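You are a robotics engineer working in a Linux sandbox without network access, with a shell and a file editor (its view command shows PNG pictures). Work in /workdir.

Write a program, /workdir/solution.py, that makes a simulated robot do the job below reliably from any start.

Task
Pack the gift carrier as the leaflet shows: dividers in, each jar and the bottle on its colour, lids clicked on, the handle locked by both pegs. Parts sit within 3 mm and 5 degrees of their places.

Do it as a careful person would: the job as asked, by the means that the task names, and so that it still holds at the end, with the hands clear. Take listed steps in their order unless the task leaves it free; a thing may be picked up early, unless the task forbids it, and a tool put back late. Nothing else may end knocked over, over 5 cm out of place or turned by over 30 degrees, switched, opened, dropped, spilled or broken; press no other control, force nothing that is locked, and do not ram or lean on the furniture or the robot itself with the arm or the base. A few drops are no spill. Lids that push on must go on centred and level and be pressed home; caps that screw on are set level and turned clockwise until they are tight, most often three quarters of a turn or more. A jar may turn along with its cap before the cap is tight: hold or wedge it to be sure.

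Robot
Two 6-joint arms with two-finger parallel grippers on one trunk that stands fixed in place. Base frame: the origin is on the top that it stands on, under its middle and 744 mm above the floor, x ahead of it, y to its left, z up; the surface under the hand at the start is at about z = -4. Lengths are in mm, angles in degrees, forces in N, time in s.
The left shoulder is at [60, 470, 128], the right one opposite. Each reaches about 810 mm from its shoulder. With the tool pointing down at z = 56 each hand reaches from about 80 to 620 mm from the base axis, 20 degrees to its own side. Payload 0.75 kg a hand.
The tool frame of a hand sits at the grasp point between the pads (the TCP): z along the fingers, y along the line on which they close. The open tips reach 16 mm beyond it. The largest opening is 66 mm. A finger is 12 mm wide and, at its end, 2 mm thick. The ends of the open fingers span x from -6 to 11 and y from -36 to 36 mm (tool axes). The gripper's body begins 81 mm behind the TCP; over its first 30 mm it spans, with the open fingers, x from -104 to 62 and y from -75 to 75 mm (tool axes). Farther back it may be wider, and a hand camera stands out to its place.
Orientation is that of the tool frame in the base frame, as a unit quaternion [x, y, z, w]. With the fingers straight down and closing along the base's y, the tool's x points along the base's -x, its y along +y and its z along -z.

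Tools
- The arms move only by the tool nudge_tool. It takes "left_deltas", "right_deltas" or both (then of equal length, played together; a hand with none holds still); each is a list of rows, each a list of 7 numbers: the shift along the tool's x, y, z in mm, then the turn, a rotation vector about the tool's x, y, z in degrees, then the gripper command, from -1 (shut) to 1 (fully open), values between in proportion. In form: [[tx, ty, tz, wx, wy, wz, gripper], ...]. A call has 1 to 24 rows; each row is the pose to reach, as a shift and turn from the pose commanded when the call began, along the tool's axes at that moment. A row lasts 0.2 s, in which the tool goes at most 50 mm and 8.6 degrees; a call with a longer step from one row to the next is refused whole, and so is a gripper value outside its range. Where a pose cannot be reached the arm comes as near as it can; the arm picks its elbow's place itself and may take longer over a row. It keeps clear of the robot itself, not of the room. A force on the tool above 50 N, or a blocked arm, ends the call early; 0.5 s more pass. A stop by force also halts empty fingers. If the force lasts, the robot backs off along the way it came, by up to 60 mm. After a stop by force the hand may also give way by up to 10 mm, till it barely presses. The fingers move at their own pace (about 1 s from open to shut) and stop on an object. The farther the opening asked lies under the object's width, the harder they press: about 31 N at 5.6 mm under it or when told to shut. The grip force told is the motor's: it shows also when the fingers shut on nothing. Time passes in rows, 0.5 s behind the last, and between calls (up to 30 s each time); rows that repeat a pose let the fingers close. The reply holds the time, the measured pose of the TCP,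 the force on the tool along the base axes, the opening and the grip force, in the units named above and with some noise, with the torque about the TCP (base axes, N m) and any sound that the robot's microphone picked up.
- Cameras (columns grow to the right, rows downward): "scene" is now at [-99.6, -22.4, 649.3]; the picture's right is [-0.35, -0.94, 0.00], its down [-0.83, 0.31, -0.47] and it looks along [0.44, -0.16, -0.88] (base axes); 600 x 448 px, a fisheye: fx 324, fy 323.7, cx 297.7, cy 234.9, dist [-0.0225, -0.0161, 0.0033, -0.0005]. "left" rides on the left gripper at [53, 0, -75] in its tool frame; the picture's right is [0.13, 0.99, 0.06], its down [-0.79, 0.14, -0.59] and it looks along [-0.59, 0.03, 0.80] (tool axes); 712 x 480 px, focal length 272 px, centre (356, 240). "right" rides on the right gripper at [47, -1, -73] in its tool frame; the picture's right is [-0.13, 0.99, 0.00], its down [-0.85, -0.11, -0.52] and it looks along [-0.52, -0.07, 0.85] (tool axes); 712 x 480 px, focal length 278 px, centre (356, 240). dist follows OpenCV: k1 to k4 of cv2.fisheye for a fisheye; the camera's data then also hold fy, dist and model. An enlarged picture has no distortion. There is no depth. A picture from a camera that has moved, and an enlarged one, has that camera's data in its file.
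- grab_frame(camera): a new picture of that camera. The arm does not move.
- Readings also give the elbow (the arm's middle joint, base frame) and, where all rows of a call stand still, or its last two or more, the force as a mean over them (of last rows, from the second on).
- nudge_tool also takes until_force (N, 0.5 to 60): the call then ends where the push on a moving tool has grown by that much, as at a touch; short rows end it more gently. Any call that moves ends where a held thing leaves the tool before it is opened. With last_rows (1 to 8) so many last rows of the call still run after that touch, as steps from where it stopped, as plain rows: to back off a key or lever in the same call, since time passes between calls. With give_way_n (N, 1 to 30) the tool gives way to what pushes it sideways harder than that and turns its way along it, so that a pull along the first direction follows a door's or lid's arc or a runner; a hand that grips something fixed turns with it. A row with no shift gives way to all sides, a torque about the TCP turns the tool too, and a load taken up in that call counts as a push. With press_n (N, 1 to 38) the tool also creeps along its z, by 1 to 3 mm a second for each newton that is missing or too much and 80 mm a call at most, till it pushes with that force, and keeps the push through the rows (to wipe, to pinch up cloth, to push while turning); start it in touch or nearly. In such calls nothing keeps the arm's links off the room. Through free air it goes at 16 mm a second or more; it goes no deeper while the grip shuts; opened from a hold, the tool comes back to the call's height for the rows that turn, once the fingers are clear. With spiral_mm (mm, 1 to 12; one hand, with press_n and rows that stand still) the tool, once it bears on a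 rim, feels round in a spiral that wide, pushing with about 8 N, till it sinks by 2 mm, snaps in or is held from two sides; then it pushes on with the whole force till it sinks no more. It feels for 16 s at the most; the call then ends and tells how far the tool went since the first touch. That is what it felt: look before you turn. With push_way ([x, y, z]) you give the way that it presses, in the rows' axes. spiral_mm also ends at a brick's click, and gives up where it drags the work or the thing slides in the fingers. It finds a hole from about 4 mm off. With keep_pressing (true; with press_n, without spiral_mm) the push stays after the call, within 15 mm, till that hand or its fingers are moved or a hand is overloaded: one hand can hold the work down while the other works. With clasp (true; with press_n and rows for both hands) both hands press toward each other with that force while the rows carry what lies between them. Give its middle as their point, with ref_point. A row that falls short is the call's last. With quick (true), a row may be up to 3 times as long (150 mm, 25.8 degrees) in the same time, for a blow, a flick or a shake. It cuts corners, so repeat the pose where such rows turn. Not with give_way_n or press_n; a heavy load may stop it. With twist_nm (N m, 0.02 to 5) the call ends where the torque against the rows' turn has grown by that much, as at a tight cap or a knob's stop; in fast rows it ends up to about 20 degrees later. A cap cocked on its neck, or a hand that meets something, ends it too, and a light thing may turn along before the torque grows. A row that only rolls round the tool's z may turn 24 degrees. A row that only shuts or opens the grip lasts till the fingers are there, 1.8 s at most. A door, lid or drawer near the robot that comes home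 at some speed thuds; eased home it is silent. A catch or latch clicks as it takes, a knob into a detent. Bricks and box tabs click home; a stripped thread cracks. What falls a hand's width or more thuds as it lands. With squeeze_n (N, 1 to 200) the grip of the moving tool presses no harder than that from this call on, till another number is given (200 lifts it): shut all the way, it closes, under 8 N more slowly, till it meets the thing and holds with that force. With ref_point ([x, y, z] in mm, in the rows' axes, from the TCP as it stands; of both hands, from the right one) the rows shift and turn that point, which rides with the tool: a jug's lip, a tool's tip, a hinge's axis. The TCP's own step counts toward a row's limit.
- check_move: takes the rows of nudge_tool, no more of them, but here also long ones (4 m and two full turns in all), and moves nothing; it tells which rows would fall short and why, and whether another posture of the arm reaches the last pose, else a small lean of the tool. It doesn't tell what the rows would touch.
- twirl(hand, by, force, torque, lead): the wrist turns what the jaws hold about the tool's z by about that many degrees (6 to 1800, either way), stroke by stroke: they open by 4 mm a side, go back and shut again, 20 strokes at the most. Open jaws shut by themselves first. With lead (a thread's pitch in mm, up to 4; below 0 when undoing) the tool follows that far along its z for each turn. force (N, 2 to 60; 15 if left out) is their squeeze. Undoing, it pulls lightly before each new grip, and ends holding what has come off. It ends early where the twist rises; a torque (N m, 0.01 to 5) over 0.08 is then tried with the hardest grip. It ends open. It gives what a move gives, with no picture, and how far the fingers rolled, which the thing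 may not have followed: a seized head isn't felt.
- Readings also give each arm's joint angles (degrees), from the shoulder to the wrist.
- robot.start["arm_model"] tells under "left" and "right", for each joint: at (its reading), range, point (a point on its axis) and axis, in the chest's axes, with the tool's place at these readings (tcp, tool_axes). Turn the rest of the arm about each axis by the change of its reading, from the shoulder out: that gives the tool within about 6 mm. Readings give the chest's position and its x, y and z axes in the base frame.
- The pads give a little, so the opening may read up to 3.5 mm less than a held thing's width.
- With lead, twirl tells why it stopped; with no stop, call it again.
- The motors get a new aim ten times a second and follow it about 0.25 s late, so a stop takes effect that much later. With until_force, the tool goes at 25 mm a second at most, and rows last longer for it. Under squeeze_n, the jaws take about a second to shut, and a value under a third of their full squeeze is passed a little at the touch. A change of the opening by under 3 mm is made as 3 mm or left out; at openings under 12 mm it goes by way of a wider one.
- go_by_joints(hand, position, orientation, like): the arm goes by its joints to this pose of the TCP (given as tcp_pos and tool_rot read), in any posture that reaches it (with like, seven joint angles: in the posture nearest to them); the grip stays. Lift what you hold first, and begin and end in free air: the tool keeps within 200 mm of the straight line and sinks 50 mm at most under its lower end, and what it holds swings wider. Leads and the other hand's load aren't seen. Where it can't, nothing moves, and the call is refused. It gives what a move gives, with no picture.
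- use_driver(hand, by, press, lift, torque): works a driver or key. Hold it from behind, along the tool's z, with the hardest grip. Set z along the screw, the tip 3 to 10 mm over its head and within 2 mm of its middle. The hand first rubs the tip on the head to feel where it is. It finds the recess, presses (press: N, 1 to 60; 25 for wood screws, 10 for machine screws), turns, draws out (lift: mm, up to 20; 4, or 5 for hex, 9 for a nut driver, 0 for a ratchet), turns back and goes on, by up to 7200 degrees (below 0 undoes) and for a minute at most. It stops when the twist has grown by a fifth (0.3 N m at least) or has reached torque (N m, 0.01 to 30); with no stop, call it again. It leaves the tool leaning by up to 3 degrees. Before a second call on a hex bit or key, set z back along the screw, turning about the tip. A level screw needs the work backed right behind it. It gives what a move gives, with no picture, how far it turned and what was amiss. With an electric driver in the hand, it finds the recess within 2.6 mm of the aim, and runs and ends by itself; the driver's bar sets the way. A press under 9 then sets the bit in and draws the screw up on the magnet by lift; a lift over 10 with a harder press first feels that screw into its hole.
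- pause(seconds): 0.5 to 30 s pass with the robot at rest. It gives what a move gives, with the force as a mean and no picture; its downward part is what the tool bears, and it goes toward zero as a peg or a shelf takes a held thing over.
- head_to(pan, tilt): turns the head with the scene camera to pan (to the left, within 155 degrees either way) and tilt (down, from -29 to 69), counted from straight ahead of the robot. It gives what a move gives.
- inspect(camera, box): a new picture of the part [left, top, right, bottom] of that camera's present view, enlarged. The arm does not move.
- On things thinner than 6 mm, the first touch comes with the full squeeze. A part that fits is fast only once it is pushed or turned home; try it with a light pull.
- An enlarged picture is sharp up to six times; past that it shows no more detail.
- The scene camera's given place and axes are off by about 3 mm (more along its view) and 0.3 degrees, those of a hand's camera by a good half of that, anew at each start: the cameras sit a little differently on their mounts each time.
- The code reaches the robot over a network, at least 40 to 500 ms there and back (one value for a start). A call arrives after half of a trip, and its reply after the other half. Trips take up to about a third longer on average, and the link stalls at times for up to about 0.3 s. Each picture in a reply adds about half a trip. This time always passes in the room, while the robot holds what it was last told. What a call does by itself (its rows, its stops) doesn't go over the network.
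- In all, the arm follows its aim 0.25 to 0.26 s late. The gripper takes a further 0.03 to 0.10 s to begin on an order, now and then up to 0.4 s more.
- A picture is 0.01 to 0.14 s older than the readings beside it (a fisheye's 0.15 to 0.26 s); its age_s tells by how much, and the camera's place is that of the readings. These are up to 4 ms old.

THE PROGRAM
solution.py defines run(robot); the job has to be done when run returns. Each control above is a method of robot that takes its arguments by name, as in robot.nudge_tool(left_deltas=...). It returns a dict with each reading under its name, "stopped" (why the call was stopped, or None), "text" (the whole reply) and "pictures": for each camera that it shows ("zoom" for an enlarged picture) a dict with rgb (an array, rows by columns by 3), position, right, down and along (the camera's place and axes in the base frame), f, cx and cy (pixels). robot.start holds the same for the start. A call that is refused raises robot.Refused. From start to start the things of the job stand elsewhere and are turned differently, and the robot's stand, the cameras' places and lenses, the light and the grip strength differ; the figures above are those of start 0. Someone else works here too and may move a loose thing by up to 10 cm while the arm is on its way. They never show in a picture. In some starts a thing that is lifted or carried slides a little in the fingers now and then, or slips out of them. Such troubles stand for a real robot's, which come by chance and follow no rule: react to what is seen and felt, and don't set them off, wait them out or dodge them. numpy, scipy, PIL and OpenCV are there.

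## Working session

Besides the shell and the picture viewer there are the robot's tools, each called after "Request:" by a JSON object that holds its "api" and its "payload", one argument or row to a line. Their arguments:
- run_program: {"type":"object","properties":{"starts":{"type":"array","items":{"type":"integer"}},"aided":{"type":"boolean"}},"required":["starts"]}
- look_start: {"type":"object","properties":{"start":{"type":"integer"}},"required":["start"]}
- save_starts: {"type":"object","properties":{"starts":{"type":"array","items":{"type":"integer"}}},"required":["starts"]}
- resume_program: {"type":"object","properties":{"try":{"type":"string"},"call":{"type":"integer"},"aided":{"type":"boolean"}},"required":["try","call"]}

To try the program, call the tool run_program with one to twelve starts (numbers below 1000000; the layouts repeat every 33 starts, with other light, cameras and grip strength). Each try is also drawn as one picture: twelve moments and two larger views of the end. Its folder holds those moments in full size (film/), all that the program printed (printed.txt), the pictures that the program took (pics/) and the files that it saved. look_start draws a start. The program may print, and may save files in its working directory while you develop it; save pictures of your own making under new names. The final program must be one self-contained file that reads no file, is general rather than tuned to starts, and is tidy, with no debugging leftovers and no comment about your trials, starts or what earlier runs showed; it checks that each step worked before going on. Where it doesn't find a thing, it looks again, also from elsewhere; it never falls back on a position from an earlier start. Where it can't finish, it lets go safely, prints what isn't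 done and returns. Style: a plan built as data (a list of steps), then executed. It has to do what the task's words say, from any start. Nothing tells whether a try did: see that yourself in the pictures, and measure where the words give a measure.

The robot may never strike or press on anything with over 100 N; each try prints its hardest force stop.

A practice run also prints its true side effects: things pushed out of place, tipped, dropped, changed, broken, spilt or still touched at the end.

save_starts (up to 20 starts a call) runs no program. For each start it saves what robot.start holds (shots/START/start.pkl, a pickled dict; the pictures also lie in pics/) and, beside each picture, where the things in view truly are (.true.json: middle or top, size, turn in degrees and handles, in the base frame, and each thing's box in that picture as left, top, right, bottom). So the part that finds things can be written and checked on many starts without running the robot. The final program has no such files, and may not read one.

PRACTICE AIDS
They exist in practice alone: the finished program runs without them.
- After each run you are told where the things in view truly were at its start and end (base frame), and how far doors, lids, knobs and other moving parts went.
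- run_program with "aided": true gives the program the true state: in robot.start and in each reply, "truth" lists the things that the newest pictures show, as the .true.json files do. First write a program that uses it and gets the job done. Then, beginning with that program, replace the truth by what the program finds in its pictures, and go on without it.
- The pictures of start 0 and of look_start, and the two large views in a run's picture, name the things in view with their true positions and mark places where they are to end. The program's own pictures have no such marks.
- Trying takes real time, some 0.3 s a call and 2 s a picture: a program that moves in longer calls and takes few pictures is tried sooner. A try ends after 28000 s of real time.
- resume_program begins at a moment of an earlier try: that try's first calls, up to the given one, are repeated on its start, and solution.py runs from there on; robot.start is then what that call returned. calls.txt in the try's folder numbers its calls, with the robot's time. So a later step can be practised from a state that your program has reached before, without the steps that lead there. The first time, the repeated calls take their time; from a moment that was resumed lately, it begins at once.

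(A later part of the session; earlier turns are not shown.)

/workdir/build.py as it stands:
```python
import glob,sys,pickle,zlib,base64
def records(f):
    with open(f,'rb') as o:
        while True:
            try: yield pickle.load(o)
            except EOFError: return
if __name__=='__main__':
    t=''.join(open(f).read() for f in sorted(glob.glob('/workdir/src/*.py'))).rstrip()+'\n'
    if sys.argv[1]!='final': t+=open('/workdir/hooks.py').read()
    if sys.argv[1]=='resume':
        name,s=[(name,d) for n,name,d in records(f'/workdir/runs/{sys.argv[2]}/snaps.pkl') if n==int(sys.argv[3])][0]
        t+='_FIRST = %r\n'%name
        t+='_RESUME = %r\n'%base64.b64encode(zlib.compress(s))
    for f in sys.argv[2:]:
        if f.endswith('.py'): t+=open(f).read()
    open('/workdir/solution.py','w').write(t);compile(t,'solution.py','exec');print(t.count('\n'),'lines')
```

Request:
{"api": "run_program", "payload": {
  "starts": [30,31,32,119,120,121,122,123,124,125]
}}

```text
start 30: the program ran to its end; ended at 903 s after 645 calls; force stops 0; side effects: none; picture: runs/052_start30/film.png
truly, at the start (base frame, mm): gift carrier middle [277.0, 7.0, 18.0], turned -92.0 degrees; long divider middle [275.0, 283.0, 17.0], turned 108.0 degrees; short divider middle [237.0, 270.0, 17.0], turned 108.0 degrees; short divider middle [199.0, 258.0, 17.0], turned 108.0 degrees; star anise jar middle [296.0, -392.0, 27.0], turned -87.0 degrees; cinnamon jar middle [425.0, -276.0, 27.0], turned -65.0 degrees; cardamom jar middle [316.0, -285.0, 27.0], turned 104.0 degrees; clove jar middle [457.0, -206.0, 27.0], turned 30.0 degrees; coriander jar middle [388.0, -163.0, 27.0], turned 48.0 degrees; fish sauce bottle middle [380.0, -402.0, 43.0],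 turned 72.0 degrees; carrying handle middle [367.0, 218.0, 59.0], turned -81.0 degrees; locking peg middle [75.0, 322.0, 4.0], turned -32.0 degrees; locking peg middle [278.0, 388.0, 4.0], turned -10.0 degrees; jar lid middle [171.0, -186.0, 4.0], turned -102.0 degrees; jar lid middle [237.0, -259.0, 4.0], turned -68.0 degrees; jar lid middle [139.0, -357.0, 4.0], turned -128.0 degrees
truly, at the end (base frame, mm): gift carrier middle [277.0, 7.0, 18.0], turned -92.0 degrees; long divider middle [277.0, 7.0, 23.0], turned 87.0 degrees; short divider middle [276.0, -24.0, 23.0], turned 178.0 degrees; short divider middle [279.0, 37.0, 23.0], turned 178.0 degrees; star anise jar middle [249.0, 69.0, 37.0], turned -65.0 degrees; cinnamon jar middle [246.0, 7.0, 37.0], turned -45.0 degrees; cardamom jar middle [244.0, -52.0, 37.0], turned 110.0 degrees; clove jar middle [309.0, 66.0, 37.0], turned 43.0 degrees; coriander jar middle [305.0, -54.0, 37.0], turned 53.0 degrees; fish sauce bottle middle [307.0, 6.0, 53.0], turned 99.0 degrees; carrying handle middle [277.0, 6.0, 67.0], turned -92.0 degrees; locking peg middle [281.0, 126.0, 24.0], turned 88.0 degrees; locking peg middle [272.0, -112.0, 24.0], turned -92.0 degrees; jar lid middle [246.0, 7.0, 65.0], turned -120.0 degrees; jar lid middle [244.0, -52.0, 65.0], turned -70.0 degrees; jar lid middle [309.0, 66.0, 65.0], turned 93.0 degrees
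The carrier is packed and its handle is locked.

start 31: the program ran to its end; ended at 1027 s after 675 calls; force stops 0; side effects: none; picture: runs/052_start31/film.png
truly, at the start (base frame, mm): gift carrier middle [281.0, -9.0, 23.0], turned -90.0 degrees; long divider middle [312.0, 260.0, 22.0], turned 91.0 degrees; short divider middle [269.0, 259.0, 22.0], turned 91.0 degrees; short divider middle [227.0, 258.0, 22.0], turned 91.0 degrees; star anise jar middle [361.0, -160.0, 33.0], turned -135.0 degrees; cinnamon jar middle [469.0, -86.0, 33.0], turned -60.0 degrees; clove jar middle [339.0, -392.0, 33.0], turned -155.0 degrees; cardamom jar middle [470.0, -325.0, 33.0], turned 171.0 degrees; coriander jar middle [468.0, -185.0, 33.0], turned -57.0 degrees; fish sauce bottle middle [366.0, -232.0, 50.0], turned 177.0 degrees; carrying handle middle [413.0, 209.0, 67.0], turned -81.0 degrees; locking peg middle [399.0, -53.0, 8.0], turned -148.0 degrees; locking peg middle [114.0, 339.0, 8.0], turned 147.0 degrees; jar lid middle [112.0, -130.0, 8.0], turned -97.0 degrees; jar lid middle [186.0, -228.0, 8.0], turned -105.0 degrees; jar lid middle [84.0, -239.0, 8.0], turned -93.0 degrees
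truly, at the end (base frame, mm): gift carrier middle [281.0, -9.0, 23.0], turned -90.0 degrees; long divider middle [281.0, -9.0, 29.0], turned -90.0 degrees; short divider middle [281.0, -41.0, 29.0], turned -180.0 degrees; short divider middle [282.0, 22.0, 29.0], turned 180.0 degrees; star anise jar middle [249.0, 54.0, 44.0], turned -149.0 degrees; cinnamon jar middle [249.0, -8.0, 44.0], turned -59.0 degrees; clove jar middle [248.0, -74.0, 44.0], turned -125.0 degrees; cardamom jar middle [312.0, 53.0, 44.0], turned -158.0 degrees; coriander jar middle [313.0, -73.0, 44.0], turned -57.0 degrees; fish sauce bottle middle [313.0, -9.0, 61.0], turned -175.0 degrees; carrying handle middle [281.0, -8.0, 76.0], turned -90.0 degrees; locking peg middle [281.0, -135.0, 29.0], turned -90.0 degrees; locking peg middle [281.0, 117.0, 29.0], turned 90.0 degrees; jar lid middle [249.0, 54.0, 73.0], turned -126.0 degrees; jar lid middle [248.0, -74.0, 73.0], turned -108.0 degrees; jar lid middle [313.0, -73.0, 73.0], turned -139.0 degrees
The carrier is packed and its handle is locked.

start 32: the program ran to its end; ended at 899 s after 630 calls; force stops 0; side effects: none; picture: runs/052_start32/film.png
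truly, at the start (base frame, mm): gift carrier middle [253.0, 35.0, 21.0], turned 90.0 degrees; long divider middle [333.0, 277.0, 20.0], turned 106.0 degrees; short divider middle [295.0, 266.0, 20.0], turned 106.0 degrees; short divider middle [256.0, 255.0, 20.0], turned 106.0 degrees; star anise jar middle [396.0, -79.0, 30.0], turned -73.0 degrees; cinnamon jar middle [211.0, -277.0, 30.0], turned -66.0 degrees; clove jar middle [304.0, -147.0, 30.0], turned 135.0 degrees; cardamom jar middle [382.0, -216.0, 30.0], turned -37.0 degrees; coriander jar middle [367.0, -303.0, 30.0], turned -74.0 degrees; fish sauce bottle middle [221.0, -187.0, 46.0], turned -170.0 degrees; carrying handle middle [430.0, 204.0, 62.0], turned -109.0 degrees; locking peg middle [167.0, 383.0, 7.0], turned 172.0 degrees; locking peg middle [101.0, -102.0, 7.0], turned -146.0 degrees; jar lid middle [206.0, 440.0, 7.0], turned -66.0 degrees; jar lid middle [115.0, -161.0, 7.0], turned -5.0 degrees; jar lid middle [42.0, -217.0, 7.0], turned -167.0 degrees
truly, at the end (base frame, mm): gift carrier middle [253.0, 35.0, 21.0], turned 90.0 degrees; long divider middle [253.0, 35.0, 26.0], turned 90.0 degrees; short divider middle [252.0, 5.0, 26.0], turned 180.0 degrees; short divider middle [253.0, 65.0, 26.0], turned -180.0 degrees; star anise jar middle [283.0, -25.0, 40.0], turned -80.0 degrees; cinnamon jar middle [283.0, 34.0, 40.0], turned -75.0 degrees; clove jar middle [283.0, 96.0, 40.0], turned 142.0 degrees; cardamom jar middle [223.0, -26.0, 40.0], turned -31.0 degrees; coriander jar middle [223.0, 94.0, 40.0], turned -53.0 degrees; fish sauce bottle middle [223.0, 35.0, 56.0], turned 174.0 degrees; carrying handle middle [253.0, 35.0, 71.0], turned -90.0 degrees; locking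 peg middle [252.0, 154.0, 27.0], turned 90.0 degrees; locking peg middle [253.0, -84.0, 27.0], turned -90.0 degrees; jar lid middle [223.0, 94.0, 68.0], turned -156.0 degrees; jar lid middle [283.0, 34.0, 68.0], turned -36.0 degrees; jar lid middle [283.0, -25.0, 68.0], turned 162.0 degrees
jar 1: the jar is not where it was seen
The carrier is packed and its handle is locked.

start 119: the program ran to its end; ended at 964 s after 684 calls; force stops 0; side effects: none; picture: runs/052_start119/film.png
truly, at the start (base frame, mm): gift carrier middle [255.0, 62.0, 17.0], turned -84.0 degrees; long divider middle [318.0, 293.0, 15.0], turned 91.0 degrees; short divider middle [276.0, 292.0, 15.0], turned 92.0 degrees; short divider middle [235.0, 291.0, 15.0], turned 92.0 degrees; star anise jar middle [314.0, -91.0, 26.0], turned -74.0 degrees; cinnamon jar middle [296.0, -179.0, 26.0], turned -90.0 degrees; clove jar middle [509.0, -267.0, 26.0], turned -95.0 degrees; cardamom jar middle [289.0, -285.0, 26.0], turned -157.0 degrees; coriander jar middle [376.0, -226.0, 26.0], turned -44.0 degrees; fish sauce bottle middle [389.0, -7.0, 43.0], turned -131.0 degrees; carrying handle middle [377.0, 192.0, 60.0], turned -86.0 degrees; locking peg middle [162.0, 271.0, 2.0], turned 149.0 degrees; locking peg middle [225.0, -103.0, 2.0], turned -74.0 degrees; jar lid middle [321.0, 489.0, 2.0], turned -173.0 degrees; jar lid middle [109.0, -124.0, 2.0], turned -125.0 degrees; jar lid middle [206.0, -258.0, 2.0], turned 139.0 degrees
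truly, at the end (base frame, mm): gift carrier middle [255.0, 62.0, 17.0], turned -84.0 degrees; long divider middle [255.0, 62.0, 22.0], turned 96.0 degrees; short divider middle [251.0, 93.0, 22.0], turned -174.0 degrees; short divider middle [259.0, 30.0, 22.0], turned -174.0 degrees; star anise jar middle [217.0, 120.0, 36.0], turned -52.0 degrees; cinnamon jar middle [224.0, 58.0, 36.0], turned -92.0 degrees; clove jar middle [230.0, -4.0, 36.0], turned -37.0 degrees; cardamom jar middle [280.0, 126.0, 36.0], turned -107.0 degrees; coriander jar middle [292.0, 1.0, 36.0], turned -30.0 degrees; fish sauce bottle middle [286.0, 65.0, 53.0], turned -140.0 degrees; carrying handle middle [255.0, 62.0, 68.0], turned -84.0 degrees; locking peg middle [242.0, 185.0, 22.0], turned 96.0 degrees; locking peg middle [267.0, -62.0, 22.0], turned -84.0 degrees; jar lid middle [230.0, -4.0, 66.0], turned 133.0 degrees; jar lid middle [224.0, 58.0, 66.0], turned -148.0 degrees; jar lid middle [292.0, 1.0, 66.0], turned 129.0 degrees
jar 4: the jar is not where it was seen
The carrier is packed and its handle is locked.

start 120: the program ran to its end; ended at 1018 s after 649 calls; force stops 0; side effects: none; picture: runs/052_start120/film.png
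truly, at the start (base frame, mm): gift carrier middle [307.0, -43.0, 15.0], turned -100.0 degrees; long divider middle [370.0, 201.0, 14.0], turned 92.0 degrees; short divider middle [328.0, 200.0, 14.0], turned -88.0 degrees; short divider middle [286.0, 198.0, 14.0], turned 92.0 degrees; star anise jar middle [428.0, -228.0, 24.0], turned 25.0 degrees; cinnamon jar middle [320.0, -395.0, 24.0], turned 48.0 degrees; cardamom jar middle [409.0, -408.0, 24.0], turned -58.0 degrees; clove jar middle [262.0, -300.0, 24.0], turned -32.0 degrees; coriander jar middle [398.0, -347.0, 24.0], turned -115.0 degrees; fish sauce bottle middle [331.0, -219.0, 41.0], turned 97.0 degrees; carrying handle middle [449.0, 137.0, 58.0], turned -82.0 degrees; locking peg middle [178.0, -247.0, 0.0], turned -42.0 degrees; locking peg middle [399.0, 336.0, 0.0], turned 110.0 degrees; jar lid middle [121.0, -163.0, 0.0], turned 156.0 degrees; jar lid middle [149.0, -347.0, 0.0], turned -3.0 degrees; jar lid middle [146.0, 299.0, 0.0], turned -153.0 degrees
truly, at the end (base frame, mm): gift carrier middle [307.0, -43.0, 15.0], turned -100.0 degrees; long divider middle [307.0, -43.0, 20.0], turned -100.0 degrees; short divider middle [312.0, -12.0, 20.0], turned -10.0 degrees; short divider middle [301.0, -74.0, 20.0], turned 170.0 degrees; star anise jar middle [287.0, 25.0, 35.0], turned 30.0 degrees; cinnamon jar middle [276.0, -37.0, 35.0], turned 56.0 degrees; cardamom jar middle [264.0, -98.0, 35.0], turned 14.0 degrees; clove jar middle [349.0, 14.0, 35.0], turned -27.0 degrees; coriander jar middle [326.0, -110.0, 35.0], turned -103.0 degrees; fish sauce bottle middle [338.0, -48.0, 51.0], turned 87.0 degrees; carrying handle middle [307.0, -43.0, 66.0], turned -100.0 degrees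; locking peg middle [284.0, -165.0, 20.0], turned -100.0 degrees; locking peg middle [328.0, 80.0, 20.0], turned 80.0 degrees; jar lid middle [264.0, -98.0, 64.0], turned 127.0 degrees; jar lid middle [326.0, -110.0, 64.0], turned -102.0 degrees; jar lid middle [349.0, 14.0, 64.0], turned -59.0 degrees
jar 2: the right arm was stopped: stopped in row 5 (right hand): the held thing left the tool; the commanded pose is now the measured one
handle: the left arm was stopped: stopped in row 5 (left hand): the held thing left the tool; the commanded pose is now the measured one
The carrier is packed and its handle is locked.

start 121: the program ran to its end; ended at 987 s after 651 calls; force stops 0; side effects: none; picture: runs/052_start121/film.png
truly, at the start (base frame, mm): gift carrier middle [290.0, 36.0, 19.0], turned -97.0 degrees; long divider middle [275.0, 306.0, 18.0], turned 83.0 degrees; short divider middle [234.0, 311.0, 18.0], turned 83.0 degrees; short divider middle [193.0, 316.0, 18.0], turned 83.0 degrees; star anise jar middle [440.0, -126.0, 28.0], turned -113.0 degrees; cinnamon jar middle [293.0, -193.0, 28.0], turned 108.0 degrees; cardamom jar middle [351.0, -125.0, 28.0], turned 167.0 degrees; clove jar middle [378.0, -238.0, 28.0], turned -65.0 degrees; coriander jar middle [345.0, -355.0, 28.0], turned -38.0 degrees; fish sauce bottle middle [406.0, -336.0, 45.0], turned -94.0 degrees; carrying handle middle [435.0, 236.0, 61.0], turned -81.0 degrees; locking peg middle [257.0, -365.0, 4.0], turned 171.0 degrees; locking peg middle [389.0, 457.0, 4.0], turned 139.0 degrees; jar lid middle [105.0, -11.0, 4.0], turned -72.0 degrees; jar lid middle [125.0, -178.0, 4.0], turned 155.0 degrees; jar lid middle [316.0, 441.0, 4.0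], turned 120.0 degrees
truly, at the end (base frame, mm): gift carrier middle [290.0, 36.0, 19.0], turned -97.0 degrees; long divider middle [290.0, 36.0, 24.0], turned 83.0 degrees; short divider middle [294.0, 66.0, 24.0], turned 173.0 degrees; short divider middle [285.0, 6.0, 24.0], turned -7.0 degrees; star anise jar middle [266.0, 102.0, 38.0], turned -89.0 degrees; cinnamon jar middle [259.0, 41.0, 38.0], turned 94.0 degrees; cardamom jar middle [252.0, -22.0, 38.0], turned 154.0 degrees; clove jar middle [327.0, 95.0, 38.0], turned -23.0 degrees; coriander jar middle [313.0, -29.0, 38.0], turned -29.0 degrees; fish sauce bottle middle [320.0, 33.0, 55.0], turned -85.0 degrees; carrying handle middle [290.0, 36.0, 69.0], turned -97.0 degrees; locking peg middle [274.0, -85.0, 24.0], turned -97.0 degrees; locking peg middle [305.0, 158.0, 24.0], turned 83.0 degrees; jar lid middle [266.0, 102.0, 67.0], turned -36.0 degrees; jar lid middle [252.0, -22.0, 67.0], turned 118.0 degrees; jar lid middle [259.0, 41.0, 67.0], turned 69.0 degrees
jar 5: the right arm was stopped: stopped in row 6 (right hand): the held thing left the tool; the commanded pose is now the measured one
lid 4: the lid is not where it was seen
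The carrier is packed and its handle is locked.

start 122: the program ran to its end; ended at 1014 s after 663 calls; force stops 0; side effects: none; picture: runs/052_start122/film.png
truly, at the start (base frame, mm): gift carrier middle [283.0, 40.0, 13.0], turned -93.0 degrees; long divider middle [349.0, 275.0, 12.0], turned -65.0 degrees; short divider middle [313.0, 258.0, 12.0], turned 116.0 degrees; short divider middle [278.0, 241.0, 12.0], turned 116.0 degrees; star anise jar middle [493.0, -294.0, 22.0], turned -120.0 degrees; cinnamon jar middle [374.0, -216.0, 22.0], turned -100.0 degrees; cardamom jar middle [431.0, -291.0, 22.0], turned -138.0 degrees; clove jar middle [426.0, -161.0, 22.0], turned -142.0 degrees; coriander jar middle [250.0, -283.0, 22.0], turned -127.0 degrees; fish sauce bottle middle [330.0, -155.0, 38.0], turned -100.0 degrees; carrying handle middle [447.0, 208.0, 53.0], turned -88.0 degrees; locking peg middle [119.0, -355.0, -1.0], turned -68.0 degrees; locking peg middle [279.0, 388.0, -1.0], turned 72.0 degrees; jar lid middle [213.0, -134.0, -1.0], turned -79.0 degrees; jar lid middle [162.0, -163.0, -1.0], turned -76.0 degrees; jar lid middle [117.0, 321.0, -1.0], turned 102.0 degrees
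truly, at the end (base frame, mm): gift carrier middle [283.0, 40.0, 13.0], turned -93.0 degrees; long divider middle [283.0, 40.0, 18.0], turned -93.0 degrees; short divider middle [281.0, 11.0, 18.0], turned 177.0 degrees; short divider middle [284.0, 70.0, 18.0], turned 177.0 degrees; star anise jar middle [256.0, 101.0, 32.0], turned -76.0 degrees; cinnamon jar middle [254.0, 42.0, 32.0], turned -95.0 degrees; cardamom jar middle [250.0, -19.0, 32.0], turned -117.0 degrees; clove jar middle [315.0, 97.0, 32.0], turned -122.0 degrees; coriander jar middle [309.0, -21.0, 32.0], turned -128.0 degrees; fish sauce bottle middle [313.0, 38.0, 47.0], turned -103.0 degrees; carrying handle middle [283.0, 39.0, 61.0], turned -93.0 degrees; locking peg middle [290.0, 158.0, 18.0], turned 83.0 degrees; locking peg middle [276.0, -76.0, 18.0], turned -93.0 degrees; jar lid middle [250.0, -19.0, 59.0], turned -82.0 degrees; jar lid middle [254.0, 42.0, 59.0], turned -109.0 degrees; jar lid middle [315.0, 97.0, 59.0], turned 100.0 degrees
The carrier is packed and its handle is locked.

start 123: the program ran to its end; ended at 1073 s after 640 calls; force stops 0; side effects: none; picture: runs/052_start123/film.png
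truly, at the start (base frame, mm): gift carrier middle [246.0, 54.0, 18.0], turned -99.0 degrees; long divider middle [309.0, 319.0, 17.0], turned 111.0 degrees; short divider middle [270.0, 303.0, 17.0], turned 111.0 degrees; short divider middle [232.0, 288.0, 17.0], turned 111.0 degrees; star anise jar middle [399.0, -322.0, 27.0], turned -80.0 degrees; cinnamon jar middle [309.0, -281.0, 27.0], turned 170.0 degrees; clove jar middle [347.0, -107.0, 27.0], turned 59.0 degrees; cardamom jar middle [278.0, -120.0, 27.0], turned -107.0 degrees; coriander jar middle [215.0, -210.0, 27.0], turned 19.0 degrees; fish sauce bottle middle [356.0, -216.0, 44.0], turned -104.0 degrees; carrying handle middle [415.0, 201.0, 61.0], turned -111.0 degrees; locking peg middle [219.0, 538.0, 3.0], turned -60.0 degrees; locking peg middle [110.0, -275.0, 3.0], turned 11.0 degrees; jar lid middle [151.0, -116.0, 3.0], turned -77.0 degrees; jar lid middle [465.0, 449.0, 3.0], turned 91.0 degrees; jar lid middle [222.0, -350.0, 3.0], turned 125.0 degrees
truly, at the end (base frame, mm): gift carrier middle [246.0, 53.0, 18.0], turned -99.0 degrees; long divider middle [246.0, 53.0, 23.0], turned 81.0 degrees; short divider middle [241.0, 22.0, 23.0], turned 172.0 degrees; short divider middle [251.0, 84.0, 23.0], turned -9.0 degrees; star anise jar middle [225.0, 121.0, 38.0], turned -43.0 degrees; cinnamon jar middle [214.0, 58.0, 38.0], turned 169.0 degrees; clove jar middle [205.0, -5.0, 38.0], turned 50.0 degrees; cardamom jar middle [287.0, 110.0, 38.0], turned -85.0 degrees; coriander jar middle [268.0, -12.0, 38.0], turned -4.0 degrees; fish sauce bottle middle [277.0, 49.0, 54.0], turned -106.0 degrees; carrying handle middle [245.0, 53.0, 69.0], turned -99.0 degrees; locking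 peg middle [265.0, 176.0, 24.0], turned 81.0 degrees; locking peg middle [226.0, -69.0, 24.0], turned -99.0 degrees; jar lid middle [214.0, 58.0, 67.0], turned -116.0 degrees; jar lid middle [205.0, -5.0, 67.0], turned 22.0 degrees; jar lid middle [268.0, -12.0, 67.0], turned 132.0 degrees
The carrier is packed and its handle is locked.

start 124: the program ran to its end; ended at 1012 s after 724 calls; force stops 0; side effects: none; picture: runs/052_start124/film.png
truly, at the start (base frame, mm): gift carrier middle [173.0, 80.0, 13.0], turned -82.0 degrees; long divider middle [233.0, 296.0, 12.0], turned 79.0 degrees; short divider middle [196.0, 303.0, 12.0], turned 79.0 degrees; short divider middle [135.0, 311.0, 9.0], turned 80.0 degrees; star anise jar middle [255.0, -173.0, 22.0], turned -63.0 degrees; cinnamon jar middle [205.0, -370.0, 22.0], turned -77.0 degrees; clove jar middle [255.0, -112.0, 22.0], turned -104.0 degrees; cardamom jar middle [240.0, -306.0, 22.0], turned -112.0 degrees; coriander jar middle [327.0, -251.0, 22.0], turned -75.0 degrees; fish sauce bottle middle [395.0, -182.0, 37.0], turned -121.0 degrees; carrying handle middle [306.0, 194.0, 52.0], turned -94.0 degrees; locking peg middle [-42.0, 332.0, 0.0], turned 75.0 degrees; locking peg middle [344.0, 409.0, 0.0], turned 89.0 degrees; jar lid middle [72.0, -101.0, 0.0], turned -44.0 degrees; jar lid middle [62.0, -257.0, 0.0], turned -127.0 degrees; jar lid middle [16.0, -303.0, 0.0], turned 0.0 degrees
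truly, at the end (base frame, mm): gift carrier middle [178.0, 53.0, 13.0], turned -82.0 degrees; long divider middle [178.0, 53.0, 18.0], turned -82.0 degrees; short divider middle [182.0, 25.0, 18.0], turned 8.0 degrees; short divider middle [174.0, 81.0, 18.0], turned 8.0 degrees; star anise jar middle [142.0, 106.0, 31.0], turned -48.0 degrees; cinnamon jar middle [149.0, 50.0, 31.0], turned 178.0 degrees; clove jar middle [157.0, -7.0, 31.0], turned -112.0 degrees; cardamom jar middle [198.0, 112.0, 31.0], turned -59.0 degrees; coriander jar middle [214.0, 1.0, 31.0], turned -60.0 degrees; fish sauce bottle middle [206.0, 57.0, 46.0], turned -114.0 degrees; carrying handle middle [178.0, 52.0, 60.0], turned -82.0 degrees; locking peg middle [163.0, 164.0, 19.0], turned 98.0 degrees; locking peg middle [193.0, -58.0, 19.0], turned -82.0 degrees; jar lid middle [157.0, -7.0, 58.0], turned -82.0 degrees; jar lid middle [214.0, 1.0, 58.0], turned -165.0 degrees; jar lid middle [198.0, 112.0, 58.0], turned -166.0 degrees
lid 2: the lid is not where it was seen
peg 2: something holds the left hand back
peg 2: the carrier is being pushed along
The carrier is packed and its handle is locked.

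start 125: the program ran to its end; ended at 893 s after 641 calls; force stops 0; side effects: none; picture: runs/052_start125/film.png
truly, at the start (base frame, mm): gift carrier middle [285.0, 15.0, 24.0], turned -96.0 degrees; long divider middle [300.0, 261.0, 23.0], turned 81.0 degrees; short divider middle [257.0, 268.0, 23.0], turned 81.0 degrees; short divider middle [214.0, 274.0, 23.0], turned 81.0 degrees; star anise jar middle [476.0, -294.0, 34.0], turned -96.0 degrees; cinnamon jar middle [201.0, -183.0, 34.0], turned -77.0 degrees; clove jar middle [360.0, -330.0, 34.0], turned 49.0 degrees; cardamom jar middle [241.0, -369.0, 34.0], turned 66.0 degrees; coriander jar middle [300.0, -196.0, 34.0], turned 142.0 degrees; fish sauce bottle middle [405.0, -169.0, 51.0], turned -134.0 degrees; carrying handle middle [398.0, 212.0, 68.0], turned -88.0 degrees; locking peg middle [280.0, -286.0, 9.0], turned 26.0 degrees; locking peg middle [315.0, 425.0, 9.0], turned -127.0 degrees; jar lid middle [124.0, -168.0, 8.0], turned -119.0 degrees; jar lid middle [224.0, 435.0, 8.0], turned -112.0 degrees; jar lid middle [198.0, -271.0, 8.0], turned -127.0 degrees
truly, at the end (base frame, mm): gift carrier middle [285.0, 15.0, 24.0], turned -96.0 degrees; long divider middle [285.0, 15.0, 29.0], turned 84.0 degrees; short divider middle [282.0, -18.0, 29.0], turned 174.0 degrees; short divider middle [289.0, 47.0, 29.0], turned 174.0 degrees; star anise jar middle [260.0, 83.0, 44.0], turned -81.0 degrees; cinnamon jar middle [253.0, 18.0, 44.0], turned -105.0 degrees; clove jar middle [246.0, -47.0, 44.0], turned 58.0 degrees; cardamom jar middle [325.0, 77.0, 44.0], turned -127.0 degrees; coriander jar middle [311.0, -53.0, 44.0], turned 128.0 degrees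; fish sauce bottle middle [317.0, 11.0, 62.0], turned -133.0 degrees; carrying handle middle [285.0, 14.0, 77.0], turned -96.0 degrees; locking peg middle [272.0, -113.0, 30.0], turned -96.0 degrees; locking peg middle [298.0, 143.0, 30.0], turned 84.0 degrees; jar lid middle [253.0, 18.0, 75.0], turned -155.0 degrees; jar lid middle [325.0, 77.0, 75.0], turned -89.0 degrees; jar lid middle [246.0, -47.0, 75.0], turned -130.0 degrees
peg 2: the peg is not where it was seen
The carrier is packed and its handle is locked.
```

```bash
cd /workdir && ls runs/052_start124 && cat runs/052_start124/printed.txt | head -40; cat chk.py
```

```text
calls.txt
film
film.png
pics
printed.txt
solution.py
lid 2: the lid is not where it was seen
peg 2: something holds the left hand back
peg 2: the carrier is being pushed along
The carrier is packed and its handle is locked.
# summary of runs: setbacks, final measures, true errors if aided
import sys,re,numpy as np
from build import records
for run in sys.argv[1:]:
    L=open(f'runs/{run}/log.txt').read().split('\n')
    M=[(int(m[1]),m[2],float(m[3]),float(m[4])) for l in L if (m:=re.match(r' *(\d+).*MEASURED ([a-z ]+) (\S+) (\S+) \[',l))]
    if not M: print(run,'nothing');continue
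    last=M[-1][0];R={n:r for n,name,k,r in records(f'runs/{run}/replies.pkl')}
    T={}
    for n in range(last-2,last+1):
        for t in R[n].get('truth') or []: T[tuple(t['centre'])]=t
    s=''
    c=[t for t in T.values() if t['name']=='gift carrier']
    if c:
        c=c[0];k=c['size'][0]/238;ins=[t for t in T.values() if np.hypot(*(np.array(t['centre'])-c['centre'])[:2])<135*k]
        P=[t['centre'][:2] for t in ins if 'peg' in t['name']];a=np.radians(c['yaw']);o=np.array(c['centre'][:2])
        if len(P)==2: d=np.subtract(*P);a=np.arctan2(d[1],d[0]);o=(o+np.mean(P,0))/2
        Rm=np.array([[np.cos(a),np.sin(a)],[-np.sin(a),np.cos(a)]])
        e=[min(np.hypot(*(Rm@(t['centre'][:2]-o)-np.array([x,y])*k)) for x in(-60,0,60) for y in(-30,30)) for t in ins if t['name'].endswith(('jar','bottle'))]
        s='| true jars '+' '.join('%.1f'%x for x in e)+' tilts '+' '.join(t['name'].split()[-1][0]+str(t['tilt']) for t in ins if t['tilt'])
    print(run,'div',' '.join('%.1f'%m[2] for m in M if 'div' in m[1]),'end',' '.join(m[1][0]+'%.1f'%m[2]+('/%.0f'%m[3] if m[3]>1 else '') for m in M if m[0]==last),s,'snaps',sum('snap' in l for l in L),'watches',sum('>watch' in l for l in L))
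```

View /workdir/runs/052_start124/film.png

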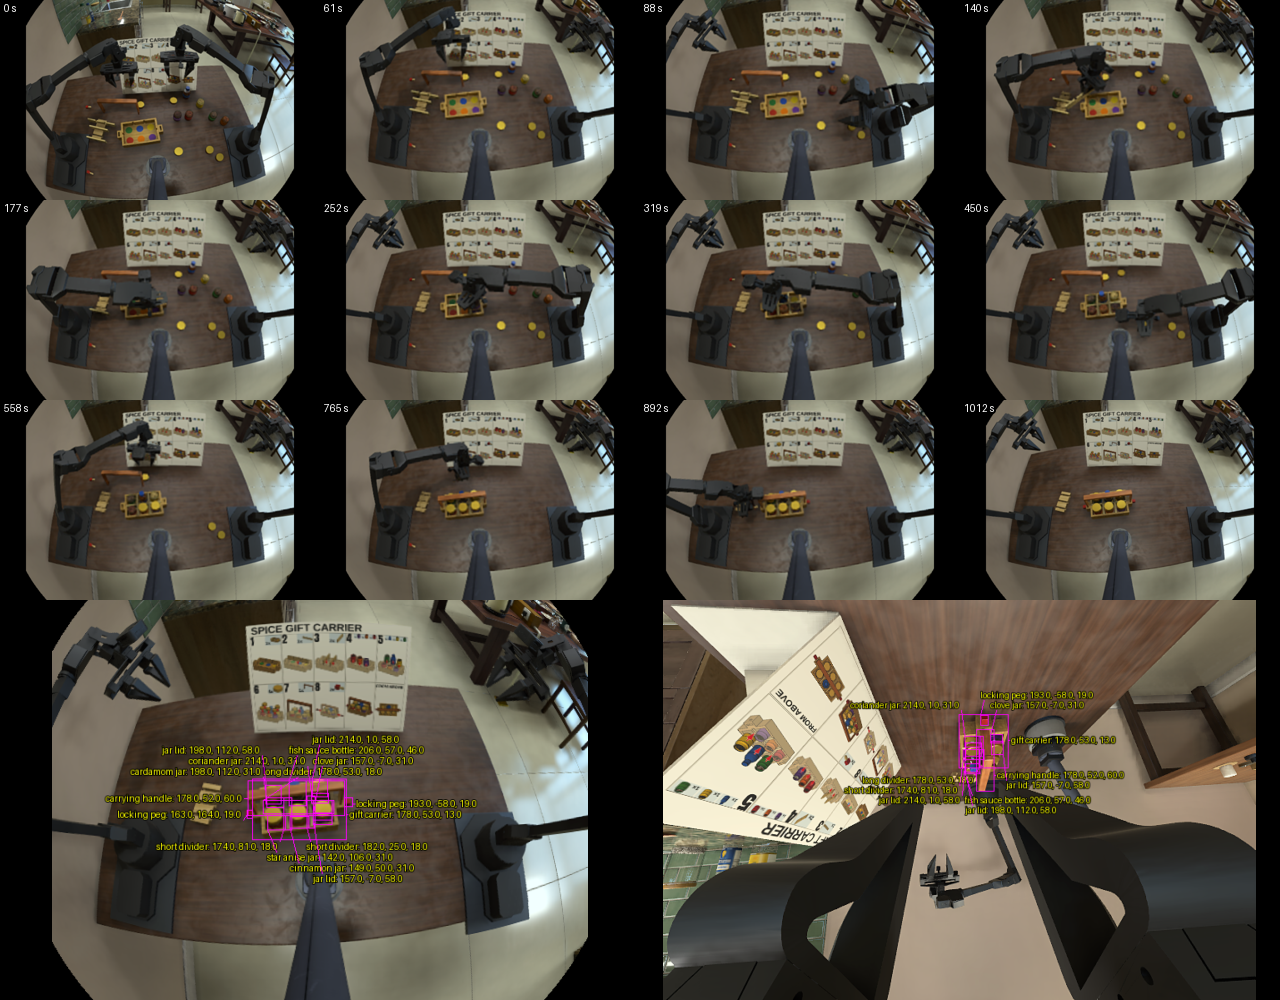

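```bash
cd /workdir && cat > m52.py <<'E'
import numpy as np
D={
30:((277,7,18,-92),[(277,7,23,87),(276,-24,23,178),(279,37,23,178)],[(249,69),(246,7),(244,-52),(309,66),(305,-54),(307,6)],(277,6,67,-92),[(281,126,24,88),(272,-112,24,-92)]),
31:((281,-9,23,-90),[(281,-9,29,-90),(281,-41,29,-180),(282,22,29,180)],[(249,54),(249,-8),(248,-74),(312,53),(313,-73),(313,-9)],(281,-8,76,-90),[(281,-135,29,-90),(281,117,29,90)]),
32:((253,35,21,90),[(253,35,26,90),(252,5,26,180),(253,65,26,-180)],[(283,-25),(283,34),(283,96),(223,-26),(223,94),(223,35)],(253,35,71,-90),[(252,154,27,90),(253,-84,27,-90)]),
119:((255,62,17,-84),[(255,62,22,96),(251,93,22,-174),(259,30,22,-174)],[(217,120),(224,58),(230,-4),(280,126),(292,1),(286,65)],(255,62,68,-84),[(242,185,22,96),(267,-62,22,-84)]),
120:((307,-43,15,-100),[(307,-43,20,-100),(312,-12,20,-10),(301,-74,20,170)],[(287,25),(276,-37),(264,-98),(349,14),(326,-110),(338,-48)],(307,-43,66,-100),[(284,-165,20,-100),(328,80,20,80)]),
121:((290,36,19,-97),[(290,36,24,83),(294,66,24,173),(285,6,24,-7)],[(266,102),(259,41),(252,-22),(327,95),(313,-29),(320,33)],(290,36,69,-97),[(274,-85,24,-97),(305,158,24,83)]),
122:((283,40,13,-93),[(283,40,18,-93),(281,11,18,177),(284,70,18,177)],[(256,101),(254,42),(250,-19),(315,97),(309,-21),(313,38)],(283,39,61,-93),[(290,158,18,83),(276,-76,18,-93)]),
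123:((246,53,18,-99),[(246,53,23,81),(241,22,23,172),(251,84,23,-9)],[(225,121),(214,58),(205,-5),(287,110),(268,-12),(277,49)],(245,53,69,-99),[(265,176,24,81),(226,-69,24,-99)]),
124:((178,53,13,-82),[(178,53,18,-82),(182,25,18,8),(174,81,18,8)],[(142,106),(149,50),(157,-7),(198,112),(214,1),(206,57)],(178,52,60,-82),[(163,164,19,98),(193,-58,19,-82)]),
125:((285,15,24,-96),[(285,15,29,84),(282,-18,29,174),(289,47,29,174)],[(260,83),(253,18),(246,-47),(325,77),(311,-53),(317,11)],(285,14,77,-96),[(272,-113,30,-96),(298,143,30,84)]),
}
for s,(c,dv,js,h,pg) in D.items():
    a=np.radians(c[3]);R=np.array([[np.cos(a),np.sin(a)],[-np.sin(a),np.cos(a)]]);o=np.array(c[:2],float)
    L=lambda p:R@(np.array(p[:2])-o)
    k=np.hypot(*np.subtract(dv[1][:2],dv[2][:2]))/60
    k2=np.hypot(*np.subtract(pg[0][:2],pg[1][:2]))/238
    e=[min(np.hypot(*(L(j)-np.array([x,y])*k2)) for x in(-60,0,60) for y in(-30,30)) for j in js]
    ang=lambda t:(t-c[3]+45)%90-45
    print(s,'k %.3f %.3f'%(k,k2),'jars',np.round(e,1),'div',[np.round(L(d),1).tolist() for d in dv],[ang(d[3]) for d in dv],'handle',np.round(L(h),1),ang(h[3]),'pegs',[np.round(L(p),1).tolist() for p in pg],[ang(p[3]) for p in pg])
E
python3 m52.py; sed -n 560,724p runs/052_start124/calls.txt | cut -c1-150
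```

```text
30 k 1.018 1.001 jars [1.  1.4 0.9 0.1 0.1 0. ] div [[0.0, 0.0], [31.0, 0.1], [-30.1, 1.0]] [-1, 0, 0] handle [1. 0.] 0 pegs [[-119.1, -0.2], [119.1, -0.8]] [0, 0]
31 k 1.050 1.059 jars [0.6 1.  1.9 1.7 0.5 0.2] div [[0.0, 0.0], [32.0, -0.0], [-31.0, 1.0]] [0, 0, 0] handle [-1.  0.] 0 pegs [[126.0, -0.0], [-126.0, 0.0]] [0, 0]
32 k 1.000 1.000 jars [0. 1. 1. 1. 1. 0.] div [[0.0, 0.0], [-30.0, 1.0], [30.0, 0.0]] [0, 0, 0] handle [0. 0.] 0 pegs [[119.0, 1.0], [-119.0, -0.0]] [0, 0]
119 k 1.058 1.043 jars [1.  0.7 0.6 1.6 2.1 0.3] div [[0.0, 0.0], [-31.2, -0.7], [32.2, 0.6]] [0, 0, 0] handle [0. 0.] 0 pegs [[-123.7, -0.1], [124.6, -1.0]] [0, 0]
120 k 1.049 1.046 jars [0.8 0.6 1.8 0.7 1.  0.5] div [[0.0, 0.0], [-31.4, -0.5], [31.6, -0.5]] [0, 0, 0] handle [0. 0.] 0 pegs [[124.1, -1.5], [-124.8, -0.7]] [0, 0]
121 k 1.011 1.029 jars [1.3 1.3 0.5 1.9 0.1 1. ] div [[0.0, 0.0], [-30.3, 0.3], [30.4, -1.3]] [0, 0, 0] handle [0. 0.] 0 pegs [[122.0, -1.1], [-122.9, 0.0]] [0, 0]
122 k 0.985 0.985 jars [0.7 0.7 1.6 0.8 0.6 0.7] div [[0.0, 0.0], [29.1, -0.5], [-30.0, -0.6]] [0, 0, 0] handle [1.  0.1] 0 pegs [[-118.2, 0.8], [116.2, -0.9]] [-4, 0]
123 k 1.047 1.042 jars [1.3 1.1 1.2 0.4 1.9 0.9] div [[0.0, 0.0], [31.4, -0.1], [-31.4, 0.1]] [0, 1, 0] handle [ 0.2 -1. ] 0 pegs [[-124.5, -0.5], [123.6, -0.7]] [0, 0]
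124 k 0.943 0.941 jars [1.  1.4 0.9 0.9 0.2 0.1] div [[0.0, 0.0], [28.3, 0.1], [-28.3, -0.1]] [0, 0, 0] handle [ 1.  -0.1] 0 pegs [[-112.0, 0.6], [112.0, -0.6]] [0, 0]
125 k 1.090 1.081 jars [0.5 0.5 0.9 1.3 0.5 0.7] div [[0.0, 0.0], [33.1, 0.5], [-32.2, 0.6]] [0, 0, 0] handle [1.  0.1] 0 pegs [[128.7, 0.5], [-128.7, -0.5]] [0, 0]
560 780.9 s nudge_tool
561 785.9 s nudge_tool
562 791.4 s nudge_tool
563 793.4 s nudge_tool
564 793.5 s grab_frame
565 794.5 s nudge_tool
566 795.7 s nudge_tool
567 796.5 s nudge_tool
568 797.7 s nudge_tool
569 799.3 s nudge_tool
570 804.8 s nudge_tool
571 807.0 s nudge_tool
572 807.1 s inspect
573 807.3 s inspect
574 807.4 s grab_frame
575 808.8 s nudge_tool
576 809.6 s nudge_tool
577 810.6 s nudge_tool
578 812.2 s nudge_tool
579 812.3 s inspect
580 812.4 s inspect
581 812.6 s grab_frame
582 813.9 s nudge_tool
583 814.9 s nudge_tool
584 816.1 s nudge_tool
585 817.5 s nudge_tool
586 818.9 s nudge_tool
587 821.1 s nudge_tool
588 822.1 s nudge_tool
589 823.7 s nudge_tool
590 823.8 s inspect
591 824.0 s inspect
592 824.2 s grab_frame
593 826.0 s nudge_tool
594 826.1 s inspect
595 826.3 s inspect
596 826.5 s grab_frame
597 834.4 s nudge_tool
598 839.9 s nudge_tool
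599 841.7 s nudge_tool
600 841.8 s grab_frame
601 842.8 s nudge_tool
602 844.2 s nudge_tool
603 845.6 s nudge_tool
604 847.4 s nudge_tool
605 853.6 s nudge_tool
606 859.0 s nudge_tool
607 862.4 s nudge_tool
608 862.5 s grab_frame
609 862.6 s inspect
610 864.1 s nudge_tool
611 865.5 s nudge_tool
612 866.5 s nudge_tool
613 868.5 s nudge_tool
614 870.1 s nudge_tool
615 870.2 s grab_frame
616 876.2 s nudge_tool
617 876.3 s grab_frame
618 877.4 s nudge_tool
619 878.6 s nudge_tool
620 879.8 s nudge_tool
621 881.4 s nudge_tool
622 887.5 s nudge_tool
623 892.1 s nudge_tool
624 892.2 s inspect
625 892.4 s grab_frame
626 892.5 s inspect
627 895.3 s nudge_tool
628 896.1 s go_by_joints
629 898.5 s nudge_tool
630 902.5 s nudge_tool
631 903.3 s go_by_joints
632 903.4 s inspect
633 903.5 s inspect
634 903.7 s inspect
635 903.8 s inspect
636 904.0 s inspect
637 904.1 s inspect
638 911.4 s nudge_tool
639 911.5 s grab_frame
640 911.7 s inspect
641 913.3 s nudge_tool
642 914.7 s nudge_tool
643 915.7 s nudge_tool
644 916.9 s nudge_tool
645 918.7 s nudge_tool
646 918.8 s grab_frame
647 924.3 s nudge_tool
648 924.4 s grab_frame
649 925.5 s nudge_tool
650 926.7 s nudge_tool
651 927.9 s nudge_tool
652 929.7 s nudge_tool
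653 935.8 s nudge_tool
654 938.4 s nudge_tool
655 938.5 s inspect
656 938.7 s grab_frame
657 938.8 s inspect
658 940.6 s nudge_tool
659 941.6 s nudge_tool
660 942.4 s nudge_tool
661 944.0 s nudge_tool
662 944.1 s inspect
663 944.3 s grab_frame
664 944.5 s inspect
665 945.8 s nudge_tool
666 947.0 s nudge_tool
667 948.6 s nudge_tool
668 948.7 s inspect
669 948.9 s grab_frame
670 949.0 s inspect
671 950.0 s go_by_joints
672 952.4 s nudge_tool
673 957.4 s nudge_tool
674 958.2 s go_by_joints
675 958.3 s inspect
676 958.4 s inspect
677 958.6 s inspect
678 958.8 s inspect
679 958.9 s inspect
680 959.1 s inspect
681 963.8 s nudge_tool
682 963.9 s grab_frame
683 964.0 s inspect
684 965.7 s nudge_tool
685 967.3 s nudge_tool
686 968.3 s nudge_tool
687 969.5 s nudge_tool
688 971.3 s nudge_tool
689 971.4 s grab_frame
690 976.9 s nudge_tool
691 977.0 s grab_frame
692 978.1 s nudge_tool
693 979.3 s nudge_tool
694 980.5 s nudge_tool
695 982.3 s nudge_tool
696 987.2 s nudge_tool
697 987.3 s inspect
698 987.5 s grab_frame
699 987.6 s inspect
700 989.0 s nudge_tool
701 990.6 s nudge_tool
702 990.7 s inspect
703 990.9 s grab_frame
704 991.0 s inspect
705 992.2 s nudge_tool
706 993.6 s nudge_tool
707 994.6 s nudge_tool
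708 995.8 s nudge_tool
709 997.2 s nudge_tool
710 998.6 s nudge_tool
711 1000.8 s nudge_tool
712 1001.8 s nudge_tool
713 1004.2 s nudge_tool
714 1004.3 s inspect
715 1004.5 s grab_frame
716 1004.7 s inspect
717 1006.4 s nudge_tool
718 1006.5 s inspect
719 1006.7 s grab_frame
720 1006.9 s inspect
721 1011.3 s nudge_tool
722 1011.4 s inspect
723 1011.6 s inspect
724 1011.8 s inspect
```

```bash
cd /workdir && ls src; grep -n "pushed along\|holds the" src/*.py
```

```text
a_geom.py
b_shapes.py
c_fit.py
c_sweep.py
d_kin.py
e_arm.py
f_scene.py
g_ways.py
h_hands.py
i_job.py
src/e_arm.py:120:                raise Setback(f"something holds the {self.side} hand back")
src/h_hands.py:225:        raise Setback(f"something holds the {arm.side} hand up")
src/h_hands.py:252:        raise Setback("the carrier is being pushed along")
```

```bash
cd /workdir && ls runs/052_start124/pics | grep png | tail -90 | tr '\n' ' '; echo; cat src/h_hands.py | sed -n 150,340p
```

```text
522_zoom.png 523_right.png 529_zoom.png 530_zoom.png 531_right.png 549_zoom.png 550_zoom.png 551_right.png 554_zoom.png 555_zoom.png 556_zoom.png 559_left.png 565_zoom.png 566_left.png 567_zoom.png 573_zoom.png 574_left.png 575_zoom.png 584_zoom.png 585_left.png 586_zoom.png 589_left.png 597_left.png 598_zoom.png 604_left.png 609_right.png 618_zoom.png 619_zoom.png 620_right.png 625_zoom.png 626_zoom.png 627_right.png 636_zoom.png 637_zoom.png 638_right.png 640_zoom.png 641_zoom.png 642_right.png 646_left.png 655_left.png 656_zoom.png 662_left.png 664_left.png 672_zoom.png 673_left.png 674_zoom.png 680_zoom.png 681_zoom.png 682_zoom.png 683_zoom.png 684_zoom.png 685_zoom.png 687_left.png 688_zoom.png 694_left.png 696_left.png 703_zoom.png 704_left.png 705_zoom.png 711_zoom.png 712_left.png 713_zoom.png 717_zoom.png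 718_left.png 719_zoom.png 724_zoom.png 725_zoom.png 726_zoom.png 727_zoom.png 728_zoom.png 729_zoom.png 731_left.png 732_zoom.png 738_left.png 740_left.png 746_zoom.png 747_left.png 748_zoom.png 752_zoom.png 753_left.png 754_zoom.png 764_zoom.png 765_left.png 766_zoom.png 768_zoom.png 769_left.png 770_zoom.png 772_zoom.png 773_zoom.png 774_zoom.png 
            continue
        view = scene.zoom_on(things, arm=arm)
        share, count = fit([view], [carrier], {view.frame: PARKED_DOUBT}, scene.things)[1][carrier]
        if share > SURE and count > 60:
            views.append(view)
    return views


def between_pads(arm):
    """Whether the held thing, as it is thought to lie, is between the pads and no wider there than they are apart."""
    pads = [PAD + (0, y * arm.gap, 0) for y in (0, -0.5, 0.5)]
    middle, *sides = arm.held.shape.distance(apply(inv(arm.held.W) @ arm.tool.T, pads))
    return middle < 3 and sum(sides) > -6.5


def watch(scene, arm, seat, reach=1.0):
    """Find just how the held thing lies in the fingers and against its seat.
    The farther it seems to have slid, the clearer the pictures have to show it."""
    thing, carrier = arm.held, scene.carrier
    check_hold(scene, arm)
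    views = look_at_carrier(scene, [thing]) if seat.parent else [arm.view(), scene.zoom_on([thing])]
    load, before, fits = scene.group(thing), arm.pads.T, {}
    for stage, (wider, sunk) in enumerate(((reach, 0), (reach, 0), (2, 0), (2, 16), (4, 0))):
        if stage < 2 or max(fits) < 0.6:
            arm.pads.T = shift(*-sunk * arm.tool.T[2, :3]) @ before
            priors = {arm.pads: spread(3 * wider, 0.7 * reach, 3 * wider, 1.5 * reach, 5 * wider, reach)}
            shares = fit(views, load, priors, scene.things, coarse=stage > 0)[1]
            fits[between_pads(arm) * max(shares.values())[0] - 0.025 * min(stage, 3)] = arm.pads.T
    if max(fits) < 0.45:
        arm.pads.T = before
        raise Unseen(f"the {thing.kind} is not to be seen in the fingers")
    arm.pads.T = fits[max(fits)]
    if seat.parent:
        priors.update({carrier: scene.resting(carrier, 1.0, 0.05), arm.tool: TOOL_DOUBT})
        if seat.parent is not carrier:
            priors[seat.parent] = scene.resting(seat.parent, 1.0, 0.1)
    fit(views, [*load, *seat.chain()[1:]], priors, scene.things, coarse=False)
    arm.keep_fix()


def open_hand(arm, parent):
    """Let go of the held thing, which from now on rides on parent."""
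    arm.held.attach(parent)
    empty_hand(arm)
    arm.fingers(arm.hold.width + min(arm.hold.room, ROOM_TO_LEAVE))


def rise_over(scene, arm, thing):
    arm.glide(clear_of(scene, thing, arm.tool.T), free=False)


def let_go(scene, arm, parent=None):
    thing = arm.held
    open_hand(arm, parent)
    if not arm.hold.seats:
        arm.glide(arm.tool.T @ shift(z=-35), free=False)
    rise_over(scene, arm, thing)


def set_down(scene, arm, place):
    """Put the held thing on the table."""
    thing = arm.held

    def tool_at(height):
        return shift(z=height) @ place @ inv(thing.W) @ arm.tool.T

    travel(scene, arm, tool_at(15))
    leeway = np.inf
    with contextlib.suppress(Unseen):
        watch(scene, arm, Frame(place), 0.25)
        leeway = 12
    goal = tool_at(-1.5)
    arm.lower(goal)
    if arm.tool.T[2, 3] > goal[2, 3] + leeway:
        arm.tried.append(goal)
        raise Setback(f"something holds the {arm.side} hand up")
    let_go(scene, arm)
    thing.T = pose(place[:3, :3], (*thing.T[:2, 3], thing.shape.laid(place[:3, :3], scene.level)[2, 3]))
    thing.fallen = lean(place) > 30
    locate(scene, arm, thing)


def hold_out(scene, arm, place):
    """Hold the thing in the air, for the other hand to take."""
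    travel(scene, arm, place @ inv(arm.held.W) @ arm.tool.T)
    with contextlib.suppress(Unseen):
        watch(scene, arm, Frame(place))
    arm.held.fallen = True


def tool_for(arm, seat, height, aside=(0, 0, 0)):
    """The pose of the tool that has the held part so far out of its seat."""
    return seat.W @ shift(*PARTS[arm.held.kind].out * height + aside) @ inv(arm.held.W) @ arm.tool.T


def way_left(thing, seat):
    corners = thing.shape.corners()
    return ((apply(inv(seat.W) @ thing.W, corners) - corners) @ PARTS[thing.kind].out).max()


def check_drag(scene, before):
    if norm(between(before, scene.carrier.T) * (1, 1, 1, 2, 2, 2)) > 4:
        raise Setback("the carrier is being pushed along")


def pass_mouth(scene, arm, seat, mouth):
    """Try lightly, again and again, till the held part gets past a height at which it may catch."""
    thing, before = arm.held, scene.carrier.T
    part, rng = PARTS[thing.kind], np.random.default_rng(len(arm.tried))
    for attempt in range(12):
        aside = np.cross(part.out, rng.normal(size=3)) * min(0.1 * attempt, 0.7)
        arm.settle(tool_for(arm, seat, mouth + 3, aside), part.play, 3)
        arm.glide(tool_for(arm, seat, mouth - 6, aside), 2, free=False)
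        watch(scene, arm, seat, 0.5)
        if way_left(thing, seat) < mouth - 2:
            return
        check_drag(scene, before)
        arm.glide(tool_for(arm, seat, mouth + 9), 4, free=False)
        if norm(rotvec(arm.pads.T)) > 25:
            break
    raise Setback(f"the {thing.kind} does not go in")


def enter(scene, arm, seat):
    """Bring the held part to its seat and lead it in."""
    mouths = np.multiply(PARTS[arm.held.kind].mouths, scene.scale)
    travel(scene, arm, tool_for(arm, seat, mouths[0] + 12))
    watch(scene, arm, seat)
    way = [tool_for(arm, seat, height) for height in (mouths[0], 5)]
    if scene.clearance(way, hand_points(arm.gap), [arm.tool]).min() < -2.5:
        raise Setback(f"the {arm.held.kind} has shifted too far in the fingers")
    for mouth in mouths:
        pass_mouth(scene, arm, seat, mouth)


def slide(scene, arm, seat, height, leeway, push=0):
    """Slide the held part on, in short strokes, down to some height over its seat, easing it where it binds."""
    thing, before = arm.held, scene.carrier.T
    out, rng = PARTS[thing.kind].out, np.random.default_rng(0)
    for attempt in range(6):
        aside = np.cross(out, rng.normal(size=3)) * min(0.5 * attempt, 1.5)
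        way = way_left(thing, seat) - height
        for goal in np.linspace(height + way, height, int(abs(way) / 12) + 2)[1:]:
            arm.glide(tool_for(arm, seat, goal, aside), 3, free=False)
            if way_left(thing, seat) > goal + 6:
                break
        else:
            if push:
                arm.move([tool_for(arm, seat, height - 1, aside)] * 2, -push * seat.W[:3, :3] @ out, free=False)
            if way_left(thing, seat) < height + leeway:
                return
        arm.glide(tool_for(arm, seat, way_left(thing, seat) + 4), 3, free=False)
        watch(scene, arm, seat, 0.6)
        check_drag(scene, before)
    raise Setback(f"the {thing.kind} does not go home")


def centre(arm, seat):
    """Lift the held jar or bottle a little and stand it down again, till it is in the middle of its cell."""
    aside, floor = np.zeros(3), np.clip(between(seat.W, arm.held.W)[2] - 1, -0.5, 1.5)
    for attempt in range(8):
        miss = between(seat.W, arm.held.W)[:3] * (1, 1, 0)
        if norm(miss) < 0.7 + 0.07 * attempt:
            break
        if attempt:
            aside -= 0.5 * miss
        arm.glide(tool_for(arm, seat, floor + 5, aside), 3)
        arm.glide(tool_for(arm, seat, floor, aside), 2, free=False)


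def slot_in(scene, arm, seat):
    """Seat a divider or the handle."""
    enter(scene, arm, seat)
    slide(scene, arm, seat, 0, 3, push=4)
    arm.relax()
    let_go(scene, arm, scene.carrier)


def stand_in(scene, arm, seat):
    """Stand a jar or the bottle in its cell."""
    enter(scene, arm, seat)
    slide(scene, arm, seat, -0.5, 5)
    centre(arm, seat)
    let_go(scene, arm, scene.carrier)


def poking(arm, point, direction):
    """The present pose of the tool on the held part, shifted so that shut fingers would touch it at a point."""
    hold = inv(arm.held.W) @ arm.tool.T
    tips = apply(hold, [TIP - 5.5 * EX, TIP + 5.5 * EX])
    weights = np.exp(2 * (tips - tips.mean(0)) @ direction)
```

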